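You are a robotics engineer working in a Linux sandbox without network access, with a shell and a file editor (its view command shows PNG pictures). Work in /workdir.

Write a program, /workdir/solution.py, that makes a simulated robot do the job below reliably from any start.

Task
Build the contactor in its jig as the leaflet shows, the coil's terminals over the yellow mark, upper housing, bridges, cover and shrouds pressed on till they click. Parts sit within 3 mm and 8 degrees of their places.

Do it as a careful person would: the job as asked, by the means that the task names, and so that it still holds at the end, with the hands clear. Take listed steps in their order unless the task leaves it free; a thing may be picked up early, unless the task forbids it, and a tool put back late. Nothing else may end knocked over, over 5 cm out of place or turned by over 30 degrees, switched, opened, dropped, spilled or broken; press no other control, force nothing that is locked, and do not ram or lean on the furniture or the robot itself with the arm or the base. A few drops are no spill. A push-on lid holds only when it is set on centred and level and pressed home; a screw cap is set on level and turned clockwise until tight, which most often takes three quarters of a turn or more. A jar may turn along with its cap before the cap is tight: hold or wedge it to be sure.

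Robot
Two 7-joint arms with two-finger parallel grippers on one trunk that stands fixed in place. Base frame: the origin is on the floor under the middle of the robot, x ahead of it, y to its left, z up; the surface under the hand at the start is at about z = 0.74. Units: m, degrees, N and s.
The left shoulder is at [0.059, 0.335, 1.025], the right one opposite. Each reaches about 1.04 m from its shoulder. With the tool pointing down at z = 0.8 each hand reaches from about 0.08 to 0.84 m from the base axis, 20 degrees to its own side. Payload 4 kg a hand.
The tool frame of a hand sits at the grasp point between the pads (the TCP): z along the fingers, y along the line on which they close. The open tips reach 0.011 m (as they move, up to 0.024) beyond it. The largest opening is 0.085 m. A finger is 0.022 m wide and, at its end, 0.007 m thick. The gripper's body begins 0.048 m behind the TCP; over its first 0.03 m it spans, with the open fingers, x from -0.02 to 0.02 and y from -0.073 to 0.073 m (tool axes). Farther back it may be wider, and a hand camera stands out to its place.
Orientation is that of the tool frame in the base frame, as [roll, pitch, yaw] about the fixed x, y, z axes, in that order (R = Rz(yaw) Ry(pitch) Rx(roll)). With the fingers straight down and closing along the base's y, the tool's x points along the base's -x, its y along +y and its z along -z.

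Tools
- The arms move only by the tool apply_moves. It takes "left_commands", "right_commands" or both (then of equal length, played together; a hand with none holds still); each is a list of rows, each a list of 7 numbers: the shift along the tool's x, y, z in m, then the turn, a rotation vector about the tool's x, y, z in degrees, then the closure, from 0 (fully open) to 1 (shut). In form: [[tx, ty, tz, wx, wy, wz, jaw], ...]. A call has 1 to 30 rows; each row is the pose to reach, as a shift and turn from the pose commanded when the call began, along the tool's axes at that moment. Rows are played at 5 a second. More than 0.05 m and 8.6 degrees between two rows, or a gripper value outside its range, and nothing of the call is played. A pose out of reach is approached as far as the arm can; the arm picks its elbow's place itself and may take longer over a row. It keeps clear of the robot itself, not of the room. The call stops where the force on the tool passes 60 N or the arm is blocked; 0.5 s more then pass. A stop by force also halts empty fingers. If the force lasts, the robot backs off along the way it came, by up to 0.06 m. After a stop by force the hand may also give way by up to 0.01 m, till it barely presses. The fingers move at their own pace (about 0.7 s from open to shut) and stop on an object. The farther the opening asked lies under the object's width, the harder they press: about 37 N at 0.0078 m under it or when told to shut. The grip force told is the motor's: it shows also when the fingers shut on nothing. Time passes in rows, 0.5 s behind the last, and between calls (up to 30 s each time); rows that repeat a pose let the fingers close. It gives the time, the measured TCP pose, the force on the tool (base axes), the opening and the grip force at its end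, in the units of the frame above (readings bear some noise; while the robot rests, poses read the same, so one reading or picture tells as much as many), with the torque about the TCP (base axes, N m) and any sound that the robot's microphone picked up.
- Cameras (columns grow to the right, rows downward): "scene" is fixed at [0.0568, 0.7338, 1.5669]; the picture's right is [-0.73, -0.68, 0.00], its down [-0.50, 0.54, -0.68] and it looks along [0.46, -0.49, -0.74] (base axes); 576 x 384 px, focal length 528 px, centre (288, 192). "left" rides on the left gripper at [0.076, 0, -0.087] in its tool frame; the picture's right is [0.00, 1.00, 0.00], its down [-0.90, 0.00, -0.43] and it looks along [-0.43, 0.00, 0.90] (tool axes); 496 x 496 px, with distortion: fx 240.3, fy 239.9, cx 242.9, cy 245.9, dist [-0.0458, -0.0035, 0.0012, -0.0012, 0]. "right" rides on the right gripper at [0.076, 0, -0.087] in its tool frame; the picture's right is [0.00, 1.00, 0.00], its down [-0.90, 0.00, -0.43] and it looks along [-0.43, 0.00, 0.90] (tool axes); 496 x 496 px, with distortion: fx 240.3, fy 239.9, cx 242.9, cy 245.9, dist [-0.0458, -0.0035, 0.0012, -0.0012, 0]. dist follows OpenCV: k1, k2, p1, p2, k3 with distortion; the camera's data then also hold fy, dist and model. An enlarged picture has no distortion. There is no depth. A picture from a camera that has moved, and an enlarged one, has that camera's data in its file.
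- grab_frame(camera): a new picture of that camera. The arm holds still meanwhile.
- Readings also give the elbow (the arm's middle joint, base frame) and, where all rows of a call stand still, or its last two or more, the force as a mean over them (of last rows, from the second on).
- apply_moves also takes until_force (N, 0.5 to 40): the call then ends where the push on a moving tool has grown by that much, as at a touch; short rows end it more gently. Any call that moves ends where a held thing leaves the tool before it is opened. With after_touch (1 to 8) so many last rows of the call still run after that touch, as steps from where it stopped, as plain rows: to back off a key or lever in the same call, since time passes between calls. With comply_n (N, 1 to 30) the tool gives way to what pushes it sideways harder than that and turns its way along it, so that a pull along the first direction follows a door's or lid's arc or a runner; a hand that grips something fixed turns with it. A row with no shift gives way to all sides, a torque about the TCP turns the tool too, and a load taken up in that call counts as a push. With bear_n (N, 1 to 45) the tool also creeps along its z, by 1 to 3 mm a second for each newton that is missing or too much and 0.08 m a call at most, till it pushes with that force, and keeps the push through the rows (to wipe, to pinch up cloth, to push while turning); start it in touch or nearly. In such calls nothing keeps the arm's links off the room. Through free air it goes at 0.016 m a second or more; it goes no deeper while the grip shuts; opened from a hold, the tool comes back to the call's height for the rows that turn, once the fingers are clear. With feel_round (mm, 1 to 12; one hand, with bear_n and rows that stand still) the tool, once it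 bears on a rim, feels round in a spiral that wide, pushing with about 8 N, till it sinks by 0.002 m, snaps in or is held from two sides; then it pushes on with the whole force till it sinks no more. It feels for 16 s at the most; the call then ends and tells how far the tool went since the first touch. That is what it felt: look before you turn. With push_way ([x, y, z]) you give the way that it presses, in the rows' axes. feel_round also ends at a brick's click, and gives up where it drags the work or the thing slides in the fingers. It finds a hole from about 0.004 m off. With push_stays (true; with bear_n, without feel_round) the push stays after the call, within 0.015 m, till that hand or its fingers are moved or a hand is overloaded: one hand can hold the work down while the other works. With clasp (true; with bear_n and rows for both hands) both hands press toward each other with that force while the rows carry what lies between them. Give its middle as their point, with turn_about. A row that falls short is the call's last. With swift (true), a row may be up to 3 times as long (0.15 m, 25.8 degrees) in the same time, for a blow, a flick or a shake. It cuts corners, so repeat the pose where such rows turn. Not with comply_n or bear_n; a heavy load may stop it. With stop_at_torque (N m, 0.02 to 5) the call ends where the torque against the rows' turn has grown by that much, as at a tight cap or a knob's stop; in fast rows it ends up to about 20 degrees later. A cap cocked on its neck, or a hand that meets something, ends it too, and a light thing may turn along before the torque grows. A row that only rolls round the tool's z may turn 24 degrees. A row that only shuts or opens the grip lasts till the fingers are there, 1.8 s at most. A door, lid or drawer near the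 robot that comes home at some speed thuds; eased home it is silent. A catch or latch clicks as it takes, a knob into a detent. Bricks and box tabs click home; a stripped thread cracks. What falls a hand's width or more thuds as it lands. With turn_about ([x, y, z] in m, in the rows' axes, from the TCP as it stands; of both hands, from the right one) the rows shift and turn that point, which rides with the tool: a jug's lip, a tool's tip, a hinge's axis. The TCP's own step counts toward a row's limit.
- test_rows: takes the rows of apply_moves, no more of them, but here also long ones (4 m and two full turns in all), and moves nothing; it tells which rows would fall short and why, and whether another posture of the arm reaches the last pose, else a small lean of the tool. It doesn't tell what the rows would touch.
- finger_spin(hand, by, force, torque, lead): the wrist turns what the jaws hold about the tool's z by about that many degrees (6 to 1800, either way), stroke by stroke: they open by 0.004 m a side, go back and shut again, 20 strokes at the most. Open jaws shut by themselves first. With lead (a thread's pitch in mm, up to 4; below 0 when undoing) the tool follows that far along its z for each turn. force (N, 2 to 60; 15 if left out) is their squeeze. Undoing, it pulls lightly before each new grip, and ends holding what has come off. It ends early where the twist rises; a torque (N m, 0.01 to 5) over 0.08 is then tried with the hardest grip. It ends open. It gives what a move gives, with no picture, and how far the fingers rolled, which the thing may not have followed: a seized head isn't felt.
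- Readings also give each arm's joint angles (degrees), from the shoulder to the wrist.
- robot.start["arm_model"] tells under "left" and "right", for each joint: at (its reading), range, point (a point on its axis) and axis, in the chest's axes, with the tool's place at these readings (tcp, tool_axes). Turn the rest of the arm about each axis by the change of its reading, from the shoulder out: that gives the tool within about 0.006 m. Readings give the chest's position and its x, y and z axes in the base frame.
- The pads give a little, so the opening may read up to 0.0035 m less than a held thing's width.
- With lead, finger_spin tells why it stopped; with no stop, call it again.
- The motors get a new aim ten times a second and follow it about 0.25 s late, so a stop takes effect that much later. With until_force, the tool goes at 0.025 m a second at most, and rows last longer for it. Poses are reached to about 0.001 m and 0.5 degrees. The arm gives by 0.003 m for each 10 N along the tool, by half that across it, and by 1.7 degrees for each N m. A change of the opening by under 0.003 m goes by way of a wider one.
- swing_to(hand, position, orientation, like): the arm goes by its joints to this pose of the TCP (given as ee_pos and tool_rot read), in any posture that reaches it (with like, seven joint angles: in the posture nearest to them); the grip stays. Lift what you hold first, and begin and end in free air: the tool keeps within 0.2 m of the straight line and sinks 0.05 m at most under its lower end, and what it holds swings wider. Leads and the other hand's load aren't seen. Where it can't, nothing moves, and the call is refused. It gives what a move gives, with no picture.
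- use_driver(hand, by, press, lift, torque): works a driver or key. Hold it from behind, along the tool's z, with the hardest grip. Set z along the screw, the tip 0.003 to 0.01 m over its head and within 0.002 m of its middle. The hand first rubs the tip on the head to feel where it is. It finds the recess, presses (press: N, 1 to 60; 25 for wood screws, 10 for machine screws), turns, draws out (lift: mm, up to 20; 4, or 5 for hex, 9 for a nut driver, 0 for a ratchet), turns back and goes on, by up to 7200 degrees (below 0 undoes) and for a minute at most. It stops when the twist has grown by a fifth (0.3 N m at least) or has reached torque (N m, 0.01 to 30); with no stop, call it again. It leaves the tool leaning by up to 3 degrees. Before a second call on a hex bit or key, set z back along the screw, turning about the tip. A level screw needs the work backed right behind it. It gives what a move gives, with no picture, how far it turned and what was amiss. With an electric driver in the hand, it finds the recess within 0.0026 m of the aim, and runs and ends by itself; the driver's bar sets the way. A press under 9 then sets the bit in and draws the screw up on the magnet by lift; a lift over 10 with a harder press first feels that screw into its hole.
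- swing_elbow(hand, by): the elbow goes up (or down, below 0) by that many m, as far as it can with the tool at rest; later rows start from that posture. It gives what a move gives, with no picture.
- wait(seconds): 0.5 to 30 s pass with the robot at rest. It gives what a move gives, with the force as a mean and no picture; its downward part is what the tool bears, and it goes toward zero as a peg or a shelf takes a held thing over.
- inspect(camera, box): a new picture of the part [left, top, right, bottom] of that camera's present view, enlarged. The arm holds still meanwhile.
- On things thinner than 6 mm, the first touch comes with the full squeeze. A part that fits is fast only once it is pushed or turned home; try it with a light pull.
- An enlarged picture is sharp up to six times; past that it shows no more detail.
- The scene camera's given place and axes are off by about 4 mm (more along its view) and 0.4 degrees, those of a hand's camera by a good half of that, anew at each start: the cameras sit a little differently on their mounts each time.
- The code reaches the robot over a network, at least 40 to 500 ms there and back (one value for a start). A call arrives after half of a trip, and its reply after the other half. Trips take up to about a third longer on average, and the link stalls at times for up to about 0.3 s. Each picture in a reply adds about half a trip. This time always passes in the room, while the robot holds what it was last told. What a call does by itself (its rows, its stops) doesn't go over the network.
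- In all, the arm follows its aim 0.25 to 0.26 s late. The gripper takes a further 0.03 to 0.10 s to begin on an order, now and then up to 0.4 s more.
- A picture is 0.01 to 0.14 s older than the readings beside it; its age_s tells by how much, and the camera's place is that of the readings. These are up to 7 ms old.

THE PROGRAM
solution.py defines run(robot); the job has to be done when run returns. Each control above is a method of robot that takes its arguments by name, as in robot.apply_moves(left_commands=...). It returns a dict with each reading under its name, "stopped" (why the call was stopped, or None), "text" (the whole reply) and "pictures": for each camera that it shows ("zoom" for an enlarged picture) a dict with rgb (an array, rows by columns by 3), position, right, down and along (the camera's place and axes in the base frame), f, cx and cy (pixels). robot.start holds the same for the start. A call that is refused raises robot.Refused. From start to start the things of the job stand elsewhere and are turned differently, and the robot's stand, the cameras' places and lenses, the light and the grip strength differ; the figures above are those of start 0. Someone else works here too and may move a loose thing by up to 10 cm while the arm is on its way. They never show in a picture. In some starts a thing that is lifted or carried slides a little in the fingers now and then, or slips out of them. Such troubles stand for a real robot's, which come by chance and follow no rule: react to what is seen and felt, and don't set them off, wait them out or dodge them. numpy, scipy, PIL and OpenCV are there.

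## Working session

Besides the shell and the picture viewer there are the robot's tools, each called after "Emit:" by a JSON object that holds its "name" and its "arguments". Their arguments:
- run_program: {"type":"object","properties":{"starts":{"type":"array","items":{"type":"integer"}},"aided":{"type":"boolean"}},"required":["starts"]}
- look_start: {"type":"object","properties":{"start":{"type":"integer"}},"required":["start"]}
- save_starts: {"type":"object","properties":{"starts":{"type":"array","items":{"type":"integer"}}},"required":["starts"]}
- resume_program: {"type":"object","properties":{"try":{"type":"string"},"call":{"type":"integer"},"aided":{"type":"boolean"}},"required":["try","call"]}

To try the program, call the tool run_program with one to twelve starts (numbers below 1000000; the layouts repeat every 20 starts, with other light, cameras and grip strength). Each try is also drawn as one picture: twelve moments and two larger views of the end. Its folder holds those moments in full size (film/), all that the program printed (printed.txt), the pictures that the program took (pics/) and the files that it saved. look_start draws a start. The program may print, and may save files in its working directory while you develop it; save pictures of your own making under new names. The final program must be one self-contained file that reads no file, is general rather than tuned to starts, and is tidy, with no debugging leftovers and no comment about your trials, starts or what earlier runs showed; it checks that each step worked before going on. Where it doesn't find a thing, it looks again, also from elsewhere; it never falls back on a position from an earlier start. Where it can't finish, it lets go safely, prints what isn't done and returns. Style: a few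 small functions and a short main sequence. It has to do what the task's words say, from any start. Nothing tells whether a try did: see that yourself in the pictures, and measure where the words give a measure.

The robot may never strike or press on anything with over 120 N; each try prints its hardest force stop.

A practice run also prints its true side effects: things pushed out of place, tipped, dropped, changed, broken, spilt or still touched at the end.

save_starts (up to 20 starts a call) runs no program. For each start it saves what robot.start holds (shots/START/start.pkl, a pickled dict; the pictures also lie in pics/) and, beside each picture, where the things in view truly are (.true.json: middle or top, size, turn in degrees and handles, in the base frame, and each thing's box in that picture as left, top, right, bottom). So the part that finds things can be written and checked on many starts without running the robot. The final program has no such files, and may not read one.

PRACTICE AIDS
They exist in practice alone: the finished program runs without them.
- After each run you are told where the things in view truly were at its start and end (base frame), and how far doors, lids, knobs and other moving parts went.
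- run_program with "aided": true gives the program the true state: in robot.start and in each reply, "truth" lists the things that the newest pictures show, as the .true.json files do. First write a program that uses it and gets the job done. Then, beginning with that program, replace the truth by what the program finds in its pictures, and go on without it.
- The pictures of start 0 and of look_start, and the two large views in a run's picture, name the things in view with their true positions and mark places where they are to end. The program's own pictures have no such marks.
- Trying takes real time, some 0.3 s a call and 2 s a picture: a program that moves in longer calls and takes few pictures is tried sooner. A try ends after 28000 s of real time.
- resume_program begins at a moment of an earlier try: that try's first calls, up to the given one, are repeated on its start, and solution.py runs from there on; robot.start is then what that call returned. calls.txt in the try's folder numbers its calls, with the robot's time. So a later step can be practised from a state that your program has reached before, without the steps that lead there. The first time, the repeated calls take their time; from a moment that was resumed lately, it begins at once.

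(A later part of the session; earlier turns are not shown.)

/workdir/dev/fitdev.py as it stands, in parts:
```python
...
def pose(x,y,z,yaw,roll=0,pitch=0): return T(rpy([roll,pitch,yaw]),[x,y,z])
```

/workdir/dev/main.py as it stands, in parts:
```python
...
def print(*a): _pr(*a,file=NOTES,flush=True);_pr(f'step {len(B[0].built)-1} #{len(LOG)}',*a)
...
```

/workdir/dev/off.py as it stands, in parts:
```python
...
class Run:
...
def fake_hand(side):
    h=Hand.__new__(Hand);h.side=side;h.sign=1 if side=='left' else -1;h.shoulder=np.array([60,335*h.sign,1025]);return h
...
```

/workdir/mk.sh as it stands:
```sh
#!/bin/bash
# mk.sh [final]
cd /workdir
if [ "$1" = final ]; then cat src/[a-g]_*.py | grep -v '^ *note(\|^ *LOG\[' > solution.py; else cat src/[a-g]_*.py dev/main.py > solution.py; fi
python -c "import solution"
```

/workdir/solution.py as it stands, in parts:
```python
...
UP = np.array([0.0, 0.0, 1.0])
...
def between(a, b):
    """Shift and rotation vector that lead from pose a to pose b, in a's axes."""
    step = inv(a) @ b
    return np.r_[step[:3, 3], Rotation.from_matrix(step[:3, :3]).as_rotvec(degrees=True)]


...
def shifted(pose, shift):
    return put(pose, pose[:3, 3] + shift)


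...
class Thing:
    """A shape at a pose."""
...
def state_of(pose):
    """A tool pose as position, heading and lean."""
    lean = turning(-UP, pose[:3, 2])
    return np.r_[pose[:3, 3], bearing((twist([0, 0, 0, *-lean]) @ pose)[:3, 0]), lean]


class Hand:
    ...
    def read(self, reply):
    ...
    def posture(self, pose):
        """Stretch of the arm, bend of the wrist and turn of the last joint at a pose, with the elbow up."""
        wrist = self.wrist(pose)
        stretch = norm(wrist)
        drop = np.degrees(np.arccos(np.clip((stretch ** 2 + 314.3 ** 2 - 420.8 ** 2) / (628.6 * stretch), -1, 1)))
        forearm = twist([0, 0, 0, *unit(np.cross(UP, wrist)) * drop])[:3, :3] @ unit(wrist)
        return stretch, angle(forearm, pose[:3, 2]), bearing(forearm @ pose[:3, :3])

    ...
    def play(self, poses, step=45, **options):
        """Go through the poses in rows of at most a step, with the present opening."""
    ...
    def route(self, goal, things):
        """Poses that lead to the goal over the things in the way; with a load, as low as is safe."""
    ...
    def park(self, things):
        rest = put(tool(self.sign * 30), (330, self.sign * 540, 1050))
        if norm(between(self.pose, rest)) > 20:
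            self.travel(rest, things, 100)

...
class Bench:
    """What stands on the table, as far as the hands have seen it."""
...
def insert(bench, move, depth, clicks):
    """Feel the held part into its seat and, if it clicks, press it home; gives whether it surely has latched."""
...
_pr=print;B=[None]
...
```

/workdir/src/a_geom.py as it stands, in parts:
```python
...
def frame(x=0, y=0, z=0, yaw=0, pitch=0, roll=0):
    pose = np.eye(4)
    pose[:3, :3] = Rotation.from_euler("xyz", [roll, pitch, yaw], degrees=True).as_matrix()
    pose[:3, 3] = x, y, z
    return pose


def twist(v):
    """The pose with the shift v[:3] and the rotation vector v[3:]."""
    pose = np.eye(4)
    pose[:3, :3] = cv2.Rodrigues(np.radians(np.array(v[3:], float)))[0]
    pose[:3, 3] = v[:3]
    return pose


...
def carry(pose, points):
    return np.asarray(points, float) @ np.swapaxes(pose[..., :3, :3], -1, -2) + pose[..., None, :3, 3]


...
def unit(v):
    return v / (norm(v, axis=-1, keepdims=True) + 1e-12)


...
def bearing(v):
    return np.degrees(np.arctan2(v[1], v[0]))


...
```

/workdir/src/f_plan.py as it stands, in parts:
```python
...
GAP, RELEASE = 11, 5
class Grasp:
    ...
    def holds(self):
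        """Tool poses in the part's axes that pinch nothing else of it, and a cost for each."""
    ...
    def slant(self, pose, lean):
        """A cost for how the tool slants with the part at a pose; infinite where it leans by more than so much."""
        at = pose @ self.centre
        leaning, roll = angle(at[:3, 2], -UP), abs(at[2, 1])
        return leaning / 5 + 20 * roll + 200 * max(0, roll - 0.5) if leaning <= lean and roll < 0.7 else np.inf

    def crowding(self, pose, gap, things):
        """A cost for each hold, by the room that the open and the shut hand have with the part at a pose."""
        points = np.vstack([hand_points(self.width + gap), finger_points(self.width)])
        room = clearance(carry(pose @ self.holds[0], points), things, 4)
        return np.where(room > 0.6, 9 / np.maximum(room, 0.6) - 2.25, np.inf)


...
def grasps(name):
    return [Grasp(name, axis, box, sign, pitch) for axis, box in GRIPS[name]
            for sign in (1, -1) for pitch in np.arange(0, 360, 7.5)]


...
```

View /workdir/runs/023_start0/film.png

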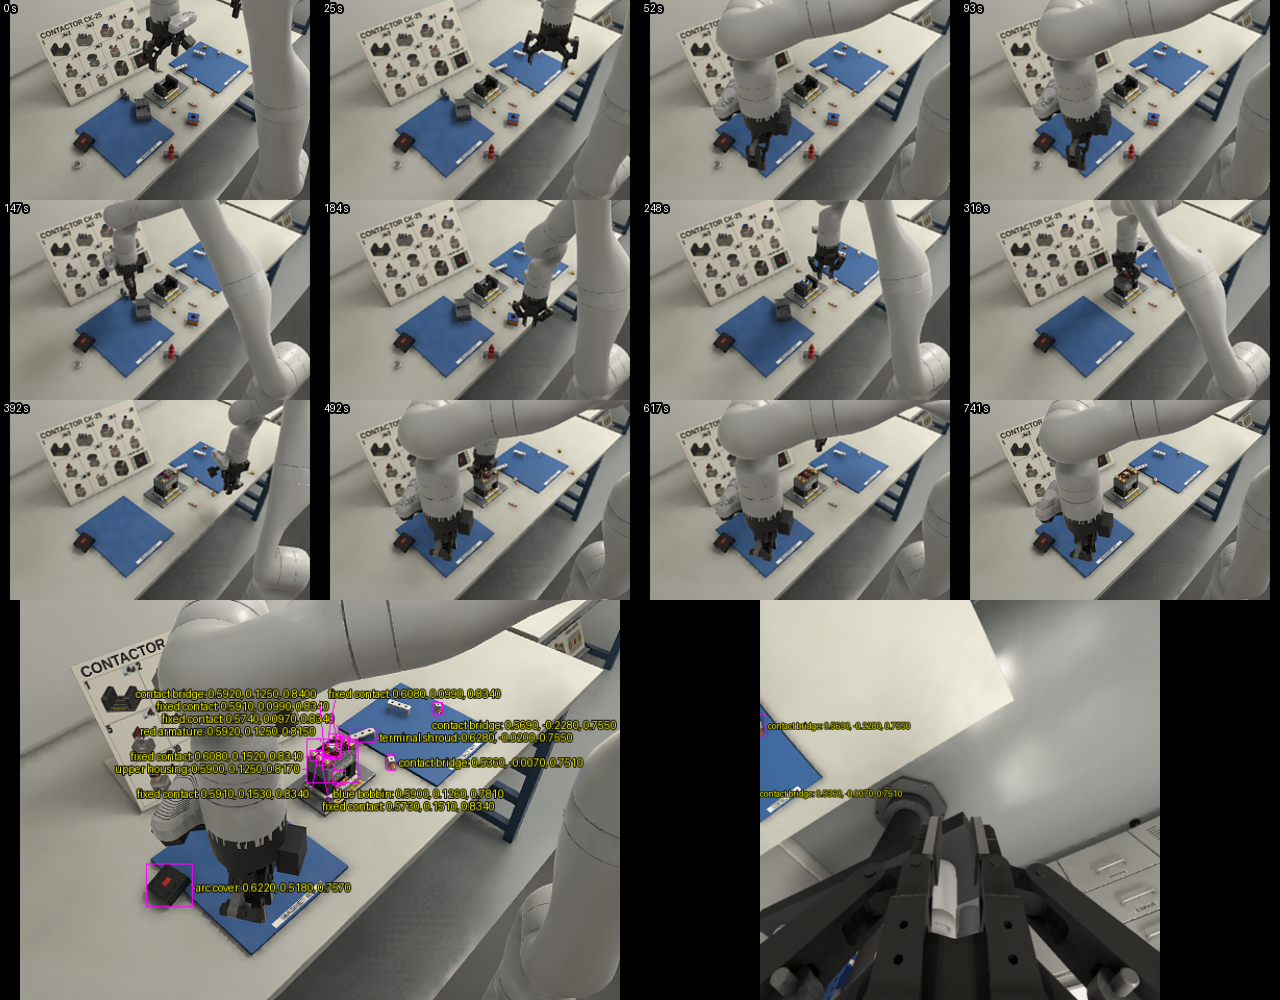

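```bash
cd /workdir; python - <<'E'
import sys;sys.path.insert(0,'dev')
from off import *
R=Run('023_start0')
T=[(t.name,t.pose.round(4).tolist()) for t in R.things(118) if t.name in('leaflet','base','housing')]
P={n:np.array(R.L[n-1]['tool']).round(5).tolist() for n in range(109,122)}
open('/tmp/ov.py','w').write(f'''
T={T}
P={P}
def run(robot):
    global NOTES
    NOTES=open('notes.txt','w')
    bench=Bench(robot);L,Rr=bench.hands
    things=[Thing(a,np.array(p)) for a,p in T]
    L.park(things);_pr('left park',L.joints)
    Rr.park(things);_pr('right park',Rr.joints);home=list(Rr.joints);rest=Rr.pose.copy()
    def go(n,detail=False,dz=0):
        g=shifted(np.array(P[n]),dz*UP)
        if detail:
            r=Rr.route(g,things)+[g]
            for k in range(0,len(r),4):
                Rr.play(r[k:k+4]);_pr('   ',state_of(Rr.pose),np.array(Rr.posture(Rr.pose)),np.array(Rr.joints))
        else: Rr.play(Rr.route(g,things)+[g])
        _pr(n,np.array(Rr.posture(g)),np.array(Rr.joints),norm(between(Rr.pose,g)).round(1))
    for n in (109,110,111,112,113,114,115,116,117): go(n,dz=20)
    go(119,True);go(120,True)
    Rr.play([shifted(Rr.pose,120*UP)]);_pr('up',np.array(Rr.joints))
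    def sw(pose,like):
        try:
            r=Rr.read(robot.swing_to(hand='right',position=(pose[:3,3]/1000).tolist(),orientation=Rotation.from_matrix(pose[:3,:3]).as_euler('xyz',degrees=True).tolist(),like=like))
            _pr('swung',np.array(Rr.joints),between(Rr.pose,pose),r['clock'],r['text'][:10],r['stopped'])
        except robot.Refused as e: _pr('refused',e)
    sw(rest,home)
''')
E
./mk.sh; cat /tmp/ov.py >> solution.py
```

```text
(no output)
```

Emit:
{"name": "run_program", "arguments": {"starts": [0]}}

```text
start 0: the program ran to its end; ended at 85 s after 32 calls; force stops 0; side effects: none; picture: runs/024_start0/film.png
truly, at the start (base frame, m): magnet core middle [0.689, 0.266, 0.763], turned 168.0 degrees; blue bobbin middle [0.406, 0.173, 0.756], turned -59.0 degrees; return spring middle [0.572, 0.586, 0.746], turned -179.0 degrees; red armature middle [0.365, 0.346, 0.766], turned -141.0 degrees; fixed contact middle [0.497, 0.182, 0.747], turned 140.0 degrees; fixed contact middle [0.388, -0.222, 0.747], turned -161.0 degrees; fixed contact middle [0.516, -0.324, 0.747], turned 144.0 degrees; fixed contact middle [0.697, 0.051, 0.747], turned 41.0 degrees; fixed contact middle [0.652, -0.216, 0.755], turned -167.0 degrees; fixed contact middle [0.432, 0.005, 0.755], turned 98.0 degrees; upper housing middle [0.574, 0.275, 0.768], turned 141.0 degrees; contact bridge middle [0.569, -0.228, 0.755], turned -36.0 degrees; contact bridge middle [0.46, 0.108, 0.747], turned 12.0 degrees; contact bridge middle [0.536, -0.007, 0.751], turned 144.0 degrees; arc cover middle [0.622, 0.518, 0.757], turned 9.0 degrees; terminal shroud middle [0.628, -0.02, 0.755], turned -26.0 degrees
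truly, at the end (base frame, m): magnet core middle [0.689, 0.266, 0.763], turned 168.0 degrees; blue bobbin middle [0.406, 0.173, 0.756], turned -59.0 degrees; return spring middle [0.572, 0.586, 0.746], turned -179.0 degrees; red armature middle [0.365, 0.346, 0.766], turned -141.0 degrees; fixed contact middle [0.497, 0.182, 0.747], turned 140.0 degrees; fixed contact middle [0.388, -0.222, 0.747], turned -161.0 degrees; fixed contact middle [0.516, -0.324, 0.747], turned 144.0 degrees; fixed contact middle [0.697, 0.051, 0.747], turned 41.0 degrees; fixed contact middle [0.652, -0.216, 0.755], turned -167.0 degrees; fixed contact middle [0.432, 0.005, 0.755], turned 98.0 degrees; upper housing middle [0.574, 0.275, 0.768], turned 141.0 degrees; contact bridge middle [0.569, -0.228, 0.755], turned -36.0 degrees; contact bridge middle [0.46, 0.108, 0.747], turned 12.0 degrees; contact bridge middle [0.536, -0.007, 0.751], turned 144.0 degrees; arc cover middle [0.622, 0.518, 0.757], turned 9.0 degrees; terminal shroud middle [0.628, -0.02, 0.755], turned -26.0 degrees
.8] [ -6.7  14.1 -12.1  85.5   2.5  81.  -25.2] 1.7
115 [522.3  52.5 -23.6] [ -3.7  37.7 -10.6  90.    8.4  53.1 -29.7] 2.6
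116 [434.2  43.5 -10.3] [-18.7  27.5 -11.1 109.3   7.1  43.3 -16.6] 1.3
117 [430.5  44.7 -41. ] [-41.3  44.3 -15.5 109.2 -47.6  37.2 -50.1] 1.8
    [ 537.7 -286.6  824.7 -132.1   25.8  -22.5    0. ] [376.9  30.3 -46.5] [-30.3  38.3 -23.1 119.6 -64.9  17.7 -56.8]
    [ 548.3 -147.2  846.4 -147.1   18.5  -27.3    0. ] [370.   11.2 -52.2] [-21.9  44.  -52.9 120.7 -75.4 -22.2 -77.8]
    [ 561.3  -29.2  862.  -159.3   11.5  -31.4    0. ] [432.1   9.5 101.6] [  1.7  46.5 -52.6 109.1 -85.5 -41.6 -92.1]
    [ 573.6   87.3  874.5 -172.2    4.2  -35.6    0. ] [531.4  31.3  97.1] [ 23.   53.2 -49.   88.3 -93.5 -58.6 -98.6]
    [ 578.5  160.   878.7 -179.1    0.6  -37.6    0. ] [600.5  44.3  94.8] [ 34.9  58.9 -45.9  71.4 -96.7 -66.7 -99. ]
119 [600.4  44.4  94.3] [ 34.9  58.9 -45.9  71.4 -96.7 -66.7 -99. ] 0.8
    [ 574.8  160.6  883.9 -161.3    0.6  -34.4    0. ] [609.1  46.3 119. ] [ 33.8  59.2 -48.4  68.9 -99.8 -68.2 -76.9]
    [ 569.6  157.1  887.3 -137.2    0.6  -31.1    0. ] [614.6  48.3 148.6] [  31.9   59.9  -52.5   67.4 -101.3  -70.7  -49.6]
    [ 563.3  155.7  893.2 -113.3    0.4  -27.3    0. ] [624.5  51.9 178.6] [  30.9   60.6  -55.7   64.4 -104.2  -73.6  -21.6]
    [560.4 155.2 896.2 -89.4   0.7 -23.5   0. ] [ 634.9   55.2 -152.2] [  29.8   61.8  -59.    61.2 -106.2  -76.2    6.2]
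    [552.3 152.1 901.5 -65.3   0.1 -19.7   0. ] [ 644.4   59.9 -124.1] [  29.3   62.8  -62.2   58.1 -108.1  -80.    33.5]
    [550.2 151.5 907.6 -41.5   0.4 -15.6   0. ] [657.8  65.  -96. ] [  28.8   64.2  -65.6   53.6 -109.7  -83.6   61.2]
    [543.9 148.9 910.5 -17.6   0.4 -12.2   0. ] [665.4  68.9 -69.4] [  28.4   65.9  -70.1   50.8 -109.1  -87.5   87.2]
    [538.4 148.9 916.4   6.6   0.3  -8.8   0. ] [676.1  73.9 -43.1] [  28.9   67.   -72.8   46.6 -109.8  -91.2  114. ]
    [533.6 146.1 919.9  30.5   0.3  -4.2   0. ] [688.8  80.3 -16.6] [  29.3   68.5  -75.7   41.6 -110.8  -95.2  141.2]
    [528.6 144.9 924.4  54.1   0.1  -0.8   0. ] [699.   85.7   8.1] [  30.4   69.7  -78.    36.6 -111.   -98.9  167.6]
    [526.  145.4 925.9  60.4   0.    0.2  -0. ] [702.3  87.6  14.6] [  30.9   69.9  -78.6   35.1 -111.  -100.   174.5]
120 [701.3  87.1  14.7] [  30.9   69.9  -78.6   35.1 -111.  -100.   174.5] 1.7
up [  33.7   72.6 -102.    29.2  -88.6 -110.8  175.7]
swung [-23.3   5.   16.5 100.7  -1.7  74.5  10.5] [-0.4  0.2 -0.5  0.1  0.1  0.2] 85.4 clock: 85. None
```

View /workdir/runs/024_start0/film.png

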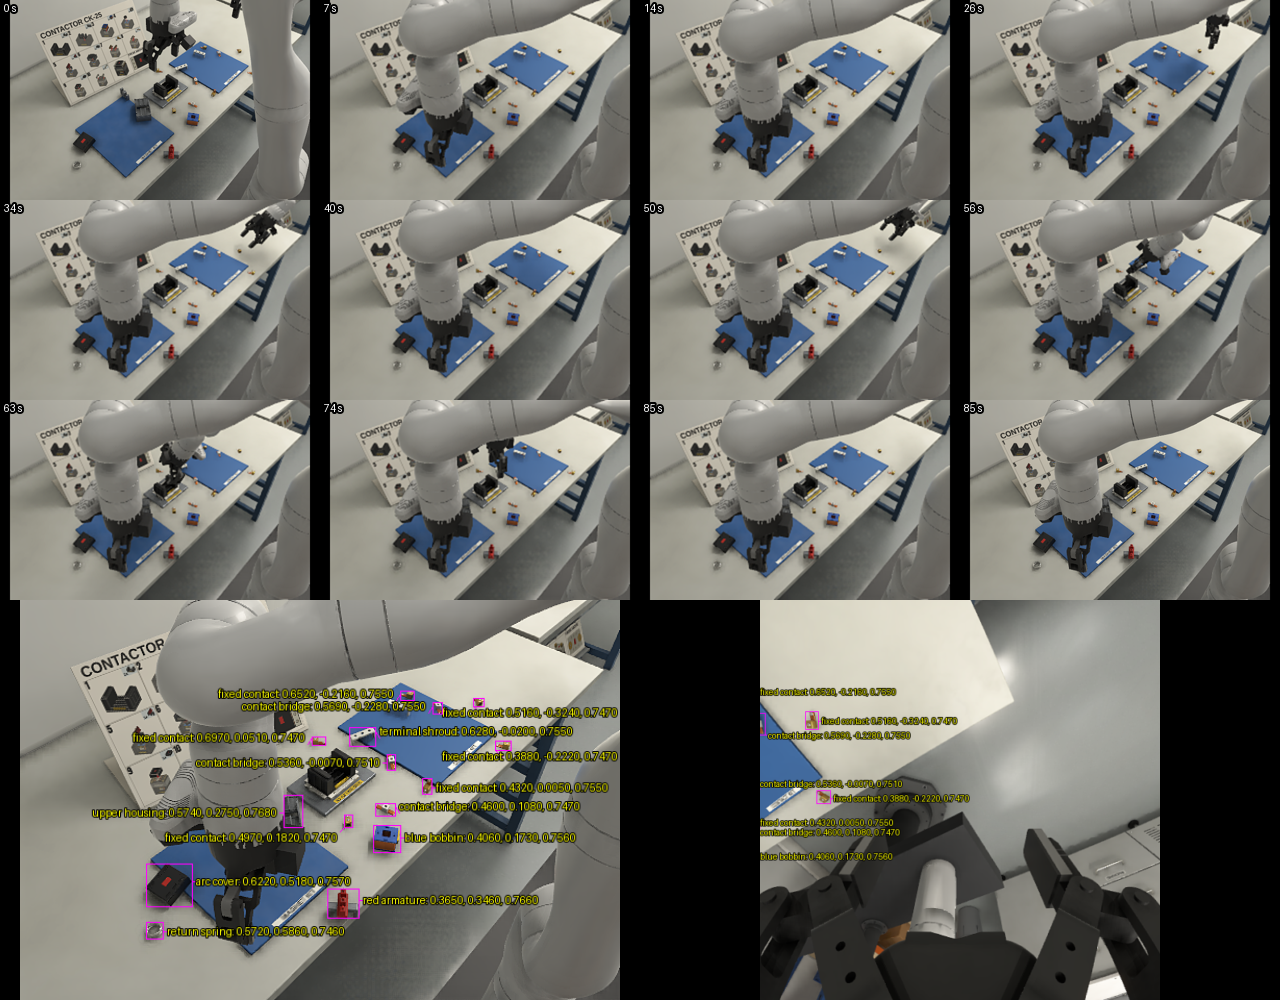

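```bash
cd /workdir; head -12 runs/024_start0/printed.txt; tail -4 runs/024_start0/calls.txt; grep -n leaflet src/b_shapes.py; grep -c swung runs/022*/notes.txt runs/023*/notes.txt; grep -h swung runs/022*/notes.txt runs/023_start{9,17,18,121,124}/notes.txt | awk '{print $NF}' | tr '\n' ' '; python - <<'E'
import sys;sys.path.insert(0,'dev')
from off import *
for r in ['023_start0','023_start3','023_start9','023_start17','023_start18','022_start10','022_start12']:
    R=Run(r);t=R.things(40,0)[0];c=carry(t.pose,t.shape.corners);print(r,c.min(0),c.max(0))
E
```

```text
left park [-30.1, 5.0, 8.9, 100.7, -0.9, 74.2, 9.3]
right park [-23.9, 4.9, 15.9, 100.8, -1.8, 74.5, 10.3]
109 [704.9  89.6  14.5] [ 40.4  57.5 -18.9  34.6  15.8  89.5   9.5] 2.2
110 [699.8  88.8  26. ] [ 28.4  56.1 -18.8  36.2  15.4  89.3  20.3] 1.5
111 [427.4  41.4  32.3] [ -5.8  29.3 -17.  110.6  12.3  41.6  21.6] 2.8
112 [470.4  46.4  49.8] [-22.3  33.  -16.8 101.   12.   47.7  39.9] 1.8
113 [363.8  38.1 -29.9] [-37.6  40.3 -15.5 122.1 -67.7  29.  -35.9] 0.9
114 [543.8  80.9 -23.8] [ -6.7  14.1 -12.1  85.5   2.5  81.  -25.2] 1.7
115 [522.3  52.5 -23.6] [ -3.7  37.7 -10.6  90.    8.4  53.1 -29.7] 2.6
116 [434.2  43.5 -10.3] [-18.7  27.5 -11.1 109.3   7.1  43.3 -16.6] 1.3
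117 [430.5  44.7 -41. ] [-41.3  44.3 -15.5 109.2 -47.6  37.2 -50.1] 1.8
    [ 537.7 -286.6  824.7 -132.1   25.8  -22.5    0. ] [376.9  30.3 -46.5] [-30.3  38.3 -23.1 119.6 -64.9  17.7 -56.8]
29 72.6 s apply_moves
30 73.7 s apply_moves
31 75.2 s apply_moves
32 85.4 s swing_to
112:    "leaflet": Shape({"white": [(-210, 210, 0, 308, -3, 0)]},
runs/022_start10/notes.txt:7
runs/022_start12/notes.txt:5
runs/022_start15/notes.txt:8
runs/022_start16/notes.txt:13
runs/022_start19/notes.txt:8
runs/022_start3/notes.txt:13
runs/023_start0/notes.txt:18
runs/023_start121/notes.txt:8
runs/023_start124/notes.txt:2
runs/023_start17/notes.txt:12
runs/023_start18/notes.txt:8
runs/023_start3/notes.txt:10
runs/023_start9/notes.txt:12
-24.50 -45.70 -14.70 -6.60 51.40 18.30 39.80 -50.90 -21.30 -12.40 35.20 37.90 38.30 41.50 25.80 58.10 -16.00 36.10 50.90 -11.10 -36.60 -36.60 -33.60 -34.30 -16.90 40.90 38.00 -15.60 37.20 19.60 25.10 48.70 50.50 -51.50 -22.30 -5.40 49.10 38.70 -22.40 48.70 39.90 55.90 40.00 24.90 51.00 28.20 59.80 18.90 13.50 -22.40 22.40 27.90 20.40 36.20 -11.10 -17.10 62.30 16.80 39.90 -15.80 40.30 60.60 26.70 66.60 -22.00 -21.50 -35.70 -37.30 -36.30 -16.90 -39.60 -21.80 -5.50 28.70 39.50 51.70 44.20 45.90 -7.40 -19.70 40.90 -11.60 37.30 60.80 37.20 45.70 -24.50 -41.00 -8.30 54.70 36.50 59.40 62.30 57.10 -48.60 -10.40 023_start0 [746.31  -9.8  675.98] [1076.72  448.1  1008.07]
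023_start3 [ 726.89 -356.1   675.98] [1119.57  129.2  1008.07]
023_start9 [ 696.61 -204.26  675.98] [ 966.51  218.93 1008.07]
023_start17 [ 806.58 -158.57  675.98] [1081.47  267.71 1008.07]
023_start18 [ 762.32 -190.2   675.98] [1064.1   252.07 1008.07]
022_start10 [ 813.02 -182.98  675.98] [1142.97  274.69 1008.07]
022_start12 [ 794.77 -205.76  675.98] [1116.26  247.44 1008.07]
```

```bash
cd /workdir; cat > /tmp/t.py <<'E'
import sys;sys.path.insert(0,'dev')
from off import *
import os
def swivel(h,pose):
    wrist=h.wrist(pose);stretch=norm(wrist)
    drop = np.degrees(np.arccos(np.clip((stretch ** 2 + 314.3 ** 2 - 420.8 ** 2) / (628.6 * stretch), -1, 1)))
    across=unit(np.cross(UP,wrist));forearm=twist([0,0,0,*across*drop])[:3,:3]@unit(wrist)
    return bearing(pose[:3,2]@np.c_[np.cross(across,forearm),across])
for r in sorted(os.listdir('runs')):
    if r[:3] in('022','023'):
        R=Run(r);j=R.things(40,1)[0];print(r,j)
        for n,l in enumerate(R.L,1):
            h=fake_hand(l['side']);p=np.array(l['tool']);s=swivel(h,p);P=h.posture(p)
            if abs(s)>85 or P[1]<25: print('    ',n,l['side'],state_of(p).round(),np.round(P),round(s),l.get('name'),l['width'])
E
python /tmp/t.py
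```

```text
022_start10 <base 0.64 (640.0 25.2 769.6) yaw -90.0 tilt 0.0>
     157 right [ 468. -329.  801.  -84.   -6.   -6.    0.] [ 386.   25. -105.] -17 None 22.5
     158 right [ 470. -333.  777.  -84.   -6.   -6.    0.] [ 384.   21. -107.] -20 bridge 11.799999999999999
022_start12 <base 0.63 (639.9 125.2 769.6) yaw -89.9 tilt 0.0>
     36 left [553.  81. 885.  70.  -8. -21.   0.] [463.  25. 105.] 8 None 85.2
022_start15 <base 0.62 (490.2 -24.9 769.6) yaw -90.1 tilt 0.0>
     58 left [213. 155. 839. -80.   0.  -0.   0.] [267.  25. -30.] 0 None 50.6
     123 right [ 284. -389.  835.    0.   -0.    0.    0.] [259.  24.  12.] -1 None 18.599999999999998
     150 right [ 328. -220.  801.  100.   -7.   -1.    0.] [315.  25.  55.] -16 None 23.0
     151 right [ 328. -227.  779.  100.   -7.   -1.    0.] [305.  20.  51.] -21 bridge 12.0
     161 left [335.  77. 770. -95.  -0.  -0.   0.] [379.  24. -51.] 0 bridge 12.1
022_start16 <base 0.62 (590.0 -24.8 769.6) yaw -90.0 tilt 0.0>
     119 right [ 718. -296.  795.   -4.   -2.  -22.    0.] [546.  24. -16.] -8 None 24.6
     120 right [ 726. -296.  776.   -3.   -1.  -22.    0.] [551.  22. -15.] -8 contact 13.799999999999999
     127 right [ 375. -369.  769. -128.   30.  -23.    0.] [271.  37.   6.] 90 contact 13.899999999999999
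022_start19 <base 0.62 (640.0 25.3 769.6) yaw -90.0 tilt 0.0>
     112 right [ 571. -182.  796.  170.   -7.  -37.    0.] [375.  26.  27.] -117 None 23.599999999999998
     113 right [ 584. -185.  778.  170.   -6.  -37.    0.] [384.  26.  23.] -122 contact 13.700000000000001
022_start3 <base 0.63 (590.1 -74.9 769.7) yaw -90.0 tilt 0.0>
     113 right [ 642. -550.  771. -165.    9.  -37.    0.] [477.  27. -51.] 87 contact 13.899999999999999
     135 right [ 523. -366.  792.  128.  -35.  -28.    0.] [357.  43.  15.] -94 None 24.8
     138 right [ 524. -366.  792.  128.  -35.  -28.    0.] [359.  43.  15.] -94 None 24.8
     141 right [ 524. -365.  792.  128.  -35.  -28.    0.] [358.  43.  15.] -94 None 24.8
     144 right [ 526. -366.  792.  128.  -35.  -28.    0.] [361.  43.  16.] -94 None 24.8
     147 right [ 524. -366.  791.  128.  -35.  -28.    0.] [358.  43.  15.] -94 None 24.8
     150 right [ 526. -365.  792.  128.  -35.  -28.    0.] [359.  43.  15.] -94 None 24.8
     153 right [ 525. -367.  791.  128.  -35.  -28.    0.] [357.  43.  14.] -95 None 24.8
     156 right [ 526. -366.  791.  128.  -35.  -28.    0.] [360.  43.  16.] -94 None 24.8
     159 right [ 525. -365.  793.  128.  -36.  -28.    0.] [360.  44.  15.] -94 None 24.8
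     162 right [ 525. -367.  792.  128.  -36.  -28.    0.] [359.  43.  15.] -94 None 24.8
     165 right [ 525. -366.  792.  128.  -35.  -28.    0.] [359.  43.  15.] -94 None 24.8
     168 right [ 526. -366.  792.  128.  -36.  -28.    0.] [361.  43.  15.] -93 None 24.8
023_start0 <base 0.64 (589.9 125.1 769.6) yaw -90.1 tilt 0.0>
     36 left [501.  84. 882.  68.  -8. -20.   0.] [420.  21. 109.] 10 None 85.2
     88 left [426.  38. 786.  99. -44.  -7.   0.] [344.  42.  11.] -105 None 22.3
     89 left [428.  22. 766.  99. -45.  -7.   0.] [349.  43.   6.] -111 contact 12.7
023_start121 <base 0.59 (490.0 -24.7 769.7) yaw -90.0 tilt 0.0>
     138 right [ 299. -349.  835.    0.   -0.   -0.    0.] [267.  24.   3.] 0 None 16.7
023_start124 <base 0.65 (590.1 75.1 769.7) yaw -90.1 tilt 0.0>
     36 left [500.  42. 884.  64. -10. -20.   0.] [439.  22. 109.] 10 None 85.1
     157 right [ 380. -297.  793.  115.   -0.    0.    0.] [332.  22. 108.] 0 None 66.9
     158 right [ 382. -299.  772.  115.   -0.   -0.    0.] [328.  18. 108.] 0 shroud 56.0
023_start17 <base 0.61 (640.1 -24.8 769.7) yaw -90.0 tilt 0.0>
023_start18 <base 0.62 (590.0 25.4 769.6) yaw -90.0 tilt 0.0>
     36 left [499.   1. 881.  60. -12. -19.   0.] [459.  24. 104.] 7 None 85.2
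023_start3 <base 0.63 (590.0 -74.7 769.7) yaw -90.1 tilt 0.0>
     141 right [ 642. -550.  770. -165.   10.  -36.    0.] [480.  27. -53.] 85 contact 14.0
     142 right [ 579. -110.  875. -180.    0.  -37.    0.] [411.  20.  67.] -86 contact 14.0
023_start9 <base 0.59 (490.0 25.1 769.7) yaw -89.9 tilt 0.0>
     101 right [ 283. -169.  775.   58.   -6.    4.    0.] [321.  24.  12.] -6 contact 12.5
     176 right [ 370.  -24.  784. -138.   25.  -28.    0.] [252.  42.  -0.] -176 None 67.4
     177 right [ 381.  -13.  765. -138.   25.  -28.    0.] [267.  43.  -1.] -176 shroud 56.0
```

```bash
cd /workdir; cat > /tmp/t2.py <<'E'
import sys;sys.path.insert(0,'dev')
from off import *
import os
seen=set()
for r in sorted(os.listdir('runs'))[::-1]:
    if r[:3] in('020','021','022','023'):
        k=int(r.split('start')[1])%20
        if k in seen: continue
        try:
            R=Run(r);j=R.things(len(R.L),1)[0];print(k,r,j);seen.add(k)
        except Exception as e: print(r,e)
print(set(range(20))-seen)
E
python /tmp/t2.py | sort -n
```

```text
0 023_start0 <base 0.64 (589.9 125.1 769.6) yaw -90.1 tilt 0.0>
{8, 11}
1 023_start121 <base 0.59 (490.0 -24.7 769.7) yaw -90.0 tilt 0.0>
2 020_start2 <base 0.62 (540.0 75.1 769.6) yaw -90.0 tilt 0.0>
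3 023_start3 <base 0.63 (590.0 -74.7 769.7) yaw -90.1 tilt 0.0>
4 023_start124 <base 0.65 (590.1 75.1 769.7) yaw -90.1 tilt 0.0>
5 021_start105 <base 0.61 (589.9 -24.7 769.6) yaw -90.0 tilt 0.0>
6 021_start106 <base 0.59 (590.0 -74.8 769.6) yaw -90.1 tilt 0.0>
7 021_start107 <base 0.63 (640.0 25.2 769.6) yaw -90.1 tilt 0.0>
9 023_start9 <base 0.59 (490.0 25.1 769.7) yaw -89.9 tilt 0.0>
10 022_start10 <base 0.64 (640.0 25.2 769.6) yaw -90.0 tilt 0.0>
12 022_start12 <base 0.63 (639.9 125.2 769.6) yaw -89.9 tilt 0.0>
13 021_start113 <base 0.62 (540.0 125.0 769.7) yaw -90.0 tilt 0.0>
14 021_start114 <base 0.62 (540.1 25.1 769.7) yaw -90.0 tilt 0.0>
15 022_start15 <base 0.62 (490.2 -24.9 769.6) yaw -90.1 tilt 0.0>
16 022_start16 <base 0.62 (590.0 -24.8 769.6) yaw -90.0 tilt 0.0>
17 023_start17 <base 0.61 (640.1 -24.8 769.7) yaw -90.0 tilt 0.0>
18 023_start18 <base 0.62 (590.0 25.4 769.6) yaw -90.0 tilt 0.0>
19 022_start19 <base 0.62 (640.0 25.3 769.6) yaw -90.0 tilt 0.0>
```

```bash
cd /workdir; cat > /tmp/t3.py <<'E'
exec(open('/tmp/t.py').read().split('for r in')[0])
R=Run('023_start0');built=R.things(111,1);print(built)
housing=[t for t in built if t.name=='housing'][0]
for side in (1,-1):
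    seat=housing.pose@frame(35*side,0,30.4,90+90*side)
    th=[t for t in built if norm(t.middle-Thing('contact',seat).middle)>5]
    for g in grasps('contact'):
        if g.slant(seat,40)<np.inf and len(g.holds[0]):
            c=g.holds[1]+g.crowding(seat,RELEASE,th)
            if c.min()<np.inf: print(side,seat[:3,3],g.width,state_of(seat@g.holds[0][c.argmin()]),c.min())
E
python /tmp/t3.py; sed -n 60,135p src/b_shapes.py
```

```text
[<base 0.64 (589.9 125.1 769.6) yaw -90.1 tilt 0.0>, <core 1.00 (589.6 124.5 769.9) yaw -90.6 tilt 0.0>, <bobbin 1.00 (589.2 125.5 781.0) yaw -90.1 tilt 0.0>, <spring 1.00 (590.2 125.5 801.0) yaw -90.3 tilt 0.0>, <armature 1.00 (590.1 125.3 815.3) yaw -90.1 tilt 0.0>, <housing 1.00 (590.2 124.9 816.6) yaw -89.4 tilt 0.0>, <contact 1.00 (573.3 97.7 833.6) yaw 90.5 tilt 0.0>, <contact 1.00 (572.8 151.6 833.6) yaw -89.4 tilt 0.0>, <contact 1.00 (607.7 98.5 833.6) yaw 90.6 tilt 0.0>, <contact 1.00 (606.6 152.1 833.6) yaw -89.4 tilt 0.0>, <contact 1.00 (590.3 98.3 833.6) yaw 90.6 tilt 0.0>]
1 [590.61  89.89 826.4 ] 13.6 [ 595.39   89.94  860.82 -179.4    -0.24   22.5     0.  ] 27.29683974767363
1 [590.61  89.89 826.4 ] 13.6 [ 598.41   89.97  859.12 -179.4    -0.31   30.      0.  ] 19.11695262148681
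1 [590.61  89.89 826.4 ] 13.6 [ 600.99   90.    857.   -179.4    -0.39   37.5     0.  ] 16.963769087445502
1 [590.61  89.89 826.4 ] 13.6 [ 580.22   89.78  857.   -179.4     0.39  -37.5     0.  ] 16.964486848570466
1 [590.61  89.89 826.4 ] 13.6 [ 582.8    89.81  859.12 -179.4     0.32  -30.      0.  ] 19.42632857683454
1 [590.61  89.89 826.4 ] 13.6 [ 585.83   89.84  860.82 -179.4     0.24  -22.5     0.  ] 28.296133295348938
1 [590.61  89.89 826.4 ] 13.6 [585.83  89.84 860.82   0.6    0.24 -22.5    0.  ] 28.296133295348938
1 [590.61  89.89 826.4 ] 13.6 [582.8   89.81 859.12   0.6    0.32 -30.     0.  ] 19.42632857683454
1 [590.61  89.89 826.4 ] 13.6 [580.22  89.78 857.     0.6    0.39 -37.5    0.  ] 16.964486848570466
1 [590.61  89.89 826.4 ] 13.6 [600.99  90.   857.     0.6   -0.39  37.5    0.  ] 16.963769087446103
1 [590.61  89.89 826.4 ] 13.6 [598.41  89.97 859.12   0.6   -0.31  30.     0.  ] 19.11695262148681
1 [590.61  89.89 826.4 ] 13.6 [595.39  89.94 860.82   0.6   -0.24  22.5    0.  ] 27.29683974767167
-1 [589.87 159.89 826.4 ] 13.6 [584.66 159.83 861.86   0.6    0.24 -22.5    0.  ] 29.73942108464585
-1 [589.87 159.89 826.4 ] 13.6 [581.48 159.8  860.13   0.6    0.32 -30.     0.  ] 22.275599124984183
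-1 [589.87 159.89 826.4 ] 13.6 [579.48 159.78 857.     0.6    0.39 -37.5    0.  ] 18.304696458030993
-1 [589.87 159.89 826.4 ] 13.6 [600.26 160.   857.     0.6   -0.39  37.5    0.  ] 16.9635843816344
-1 [589.87 159.89 826.4 ] 13.6 [597.68 159.97 859.12   0.6   -0.31  30.     0.  ] 19.436483257746644
-1 [589.87 159.89 826.4 ] 13.6 [594.65 159.94 860.82   0.6   -0.24  22.5    0.  ] 28.330115157967732
-1 [589.87 159.89 826.4 ] 13.6 [ 594.65  159.94  860.82 -179.4    -0.24   22.5     0.  ] 28.330115157967732
-1 [589.87 159.89 826.4 ] 13.6 [ 597.68  159.97  859.12 -179.4    -0.31   30.      0.  ] 19.436483257746644
-1 [589.87 159.89 826.4 ] 13.6 [ 600.26  160.    857.   -179.4    -0.39   37.5     0.  ] 16.9635843816338
-1 [589.87 159.89 826.4 ] 13.6 [ 579.48  159.78  857.   -179.4     0.39  -37.5     0.  ] 18.304696458030993
-1 [589.87 159.89 826.4 ] 13.6 [ 581.48  159.8   860.13 -179.4     0.32  -30.      0.  ] 22.275599124984183
-1 [589.87 159.89 826.4 ] 13.6 [ 584.66  159.83  861.86 -179.4     0.24  -22.5     0.  ] 29.73942108464585
    def __init__(self, solids, marks=None, rings=(), step=1.5, turns=2, hull=None):
        solids, marks = painted(solids), painted(marks or {})
        self.turns = turns
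        self.boxes = np.array([box for _, box in solids] or [np.zeros((3, 2))])
        self.hull = self.boxes if hull is None else np.reshape(hull, (-1, 3, 2)).astype(float)
        self.corners = np.vstack([lattice(box, 1e4) for box in self.hull])
        self.bounds = np.c_[self.corners.min(0), self.corners.max(0)]
        self.middle = self.bounds.mean(1)
        self.radius = norm(self.corners - self.middle, axis=1).max()
        self.mass_centre = np.average(self.hull.mean(2), 0, np.ptp(self.hull, axis=2).prod(1) + 1e-9)
        edges = np.array([edge for _, box in solids + marks for edge in box_edges(box, step)])
        a, b = (np.roll(edges[:, 3:], k, 1) * 0.05 for k in (1, 2))
        filled = sum(depth_in(edges[:, :3] + d, self.boxes) > 0 for d in (a + b, a - b, b - a, -a - b))
        edges = np.array([*edges[np.isin(filled, (0, 1, 3))], *(e for r in rings for e in ring_edges(*r, step))])
        self.edges, self.along = edges[:, :3], edges[:, 3:]
        faces = np.array([(*point, colour) for colour, box in solids + marks for point in box_faces(box, 2 * step)])
        for colour, box in marks:
            faces[depth_in(faces[:, :3], box[None]) > -0.35, 4] = colour
        self.faces, (self.facing, self.paint) = faces[:, :3], faces[:, 3:].T.astype(int)

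    def height(self, ups):
        """How high the centre of mass is when the shape stands on a floor with these directions up."""
        return -(unit(ups) @ (self.corners - self.mass_centre).T).min(-1)

    @cached_property
    def ups(self):
        """The directions that point up when the shape lies at rest; a ring has no upside down."""
        ups = np.unique(0.0 - ConvexHull(self.corners).equations[:, :3].round(4), axis=0)
        steady = self.height(ups[:, None] + 0.05 * sphere(50)).min(1) > self.height(ups) - 0.01
        return ups[steady & ((ups[:, 2] > -1) | (self.turns <= 2))]

    @cached_property
    def samples(self):
        """For each of the SIGHTS, some edge points and some face points of each colour that show from there."""
        def some(weights, count):
            return np.searchsorted(np.cumsum(weights), spaced(0, weights.sum(), weights.sum() / count))

        edges, faces = [], []
        for sight in SIGHTS:
            eye = self.middle + sight * (200 + 2 * self.radius)
            edges.append(some(~hidden(self.edges, eye, self.boxes) & (abs(self.along @ sight) < 0.9), 67))
            shown = ~hidden(self.faces, eye, self.boxes) * (sight[self.facing] ** 2 + 0.001)
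            faces.append(some(shown / np.sqrt(np.bincount(self.paint, shown) + 1)[self.paint], 29))
        return np.array(edges), np.array(faces)


STAND = {"steel": [(-79, 79, -54.4, 54.4, -10, 0)],
         "white": both((-44.1, 44.1, 28.5, 37.7, 0, 5.9)) + both((44.5, 53.5, -28.2, 28.2, 0, 5.9))}
LOWER = {"black": [(-43.9, 43.9, -27.8, 27.8, 0, 4)] + both((27, 43.9, -27.8, 27.8, 0, 45.6))
         + both((27, 39.6, -24, 24, 45.6, 49.3)) + both((-27, 27, 8.8, 11, 0, 8.8))
         + both((-27, 27, 24.5, 27.8, 0, 13.6))}
SHAPES = {
    "leaflet": Shape({"white": [(-210, 210, 0, 308, -3, 0)]},
                     {"white": [(x, x + 100, y, y + 89, 0.1, 0.1) for x in (-200, -100, 0, 100) for y in (10, 99, 188)],
                      "black": [(123, 178, 22, 78, 0.1, 0.1), (25, 75, 25, 75, 0.1, 0.1)]},
                     step=9, turns=1, hull=[(-210, 210, 0, 308, -130, 0)]),
    "mat": Shape({"blue": [(-120, 120, -140, 140, 0, 8)]}, {"white": [(-60, 60, -136, -125, 8.1, 8.1)]}, step=6, turns=1),
    "base": Shape({**STAND, **LOWER}, {"yellow": [(-42.1, 42.1, -52.1, -42.1, 0.1, 0.1),
                                                  (-20.2, 20.2, -27.8, -24.5, 13.7, 13.7)]}, step=2.5, turns=1),
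    "core": Shape({"grey": [(-25.8, 25.8, -6.7, 6.7, 0, 9.1), (-6.7, 6.7, -6.7, 6.7, 9, 29.5)]
                   + both((19.2, 25.8, -6.7, 6.7, 9, 29.5))},
                  {"steel": [(-5.5, 5.5, -5.5, 5.5, 29.7, 29.7)] + both((20.6, 24.4, -5.5, 5.5, 29.7, 29.7))
                   + both((6.9, 19, -5.7, 5.7, 9.2, 9.2))}),
    "bobbin": Shape({"blue": [(-17.9, 17.9, -21, 21, 0, 3)] + both((7.7, 17.9, -7.7, 7.7, 26.8, 29.8))
                     + both((-17.9, 17.9, 7.7, 21, 26.8, 29.8)) + both((13.6, 16.9, -3.8, 3.8, 29.8, 31.9))
                     + both((-3.8, 3.8, 13.6, 16.9, 29.8, 31.9)),
                     "copper": [(-17.2, 17.2, -16.9, 16.9, 3, 26.8)],
                     "yellow": [(-13.2, 13.2, -23.1, -16.9, 19.6, 28.4)]}, turns=1),
    "spring": Shape({}, {"steel": both((8, 8.4, 8, 8.4, 11.4, 11.4))},
                    [(0, 0, z, radius) for z in (0.8, 11.2) for radius in (10.9, 12.4)], turns=12,
                    hull=[(-12.4, 12.4, -5, 5, 0, 12), (-5, 5, -12.4, 12.4, 0, 12), (-9, 9, -9, 9, 0, 12)]),
    "armature": Shape({"grey": [(-25.6, 25.6, -6.5, 6.5, 18, 26.6), (-6.5, 6.5, -6.5, 6.5, 0.3, 18.1)]
                       + both((19.6, 25.6, -6.5, 6.5, 0.3, 18.1)),
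                       "red": [(-8, 8, -22.4, 22.4, 26.6, 31.6)] + poles((-4.5, 4.5, -4.8, 4.8, 31.6, 45.3))
                       + poles((-1.6, 1.6, -1.6, 1.6, 45.3, 52.3))}),
    "housing": Shape({"grey": both((5.8, 44, -24.3, 24.3, 0, 30.6)) + both((-44, 44, 24.3, 28, 0, 30.6))
```

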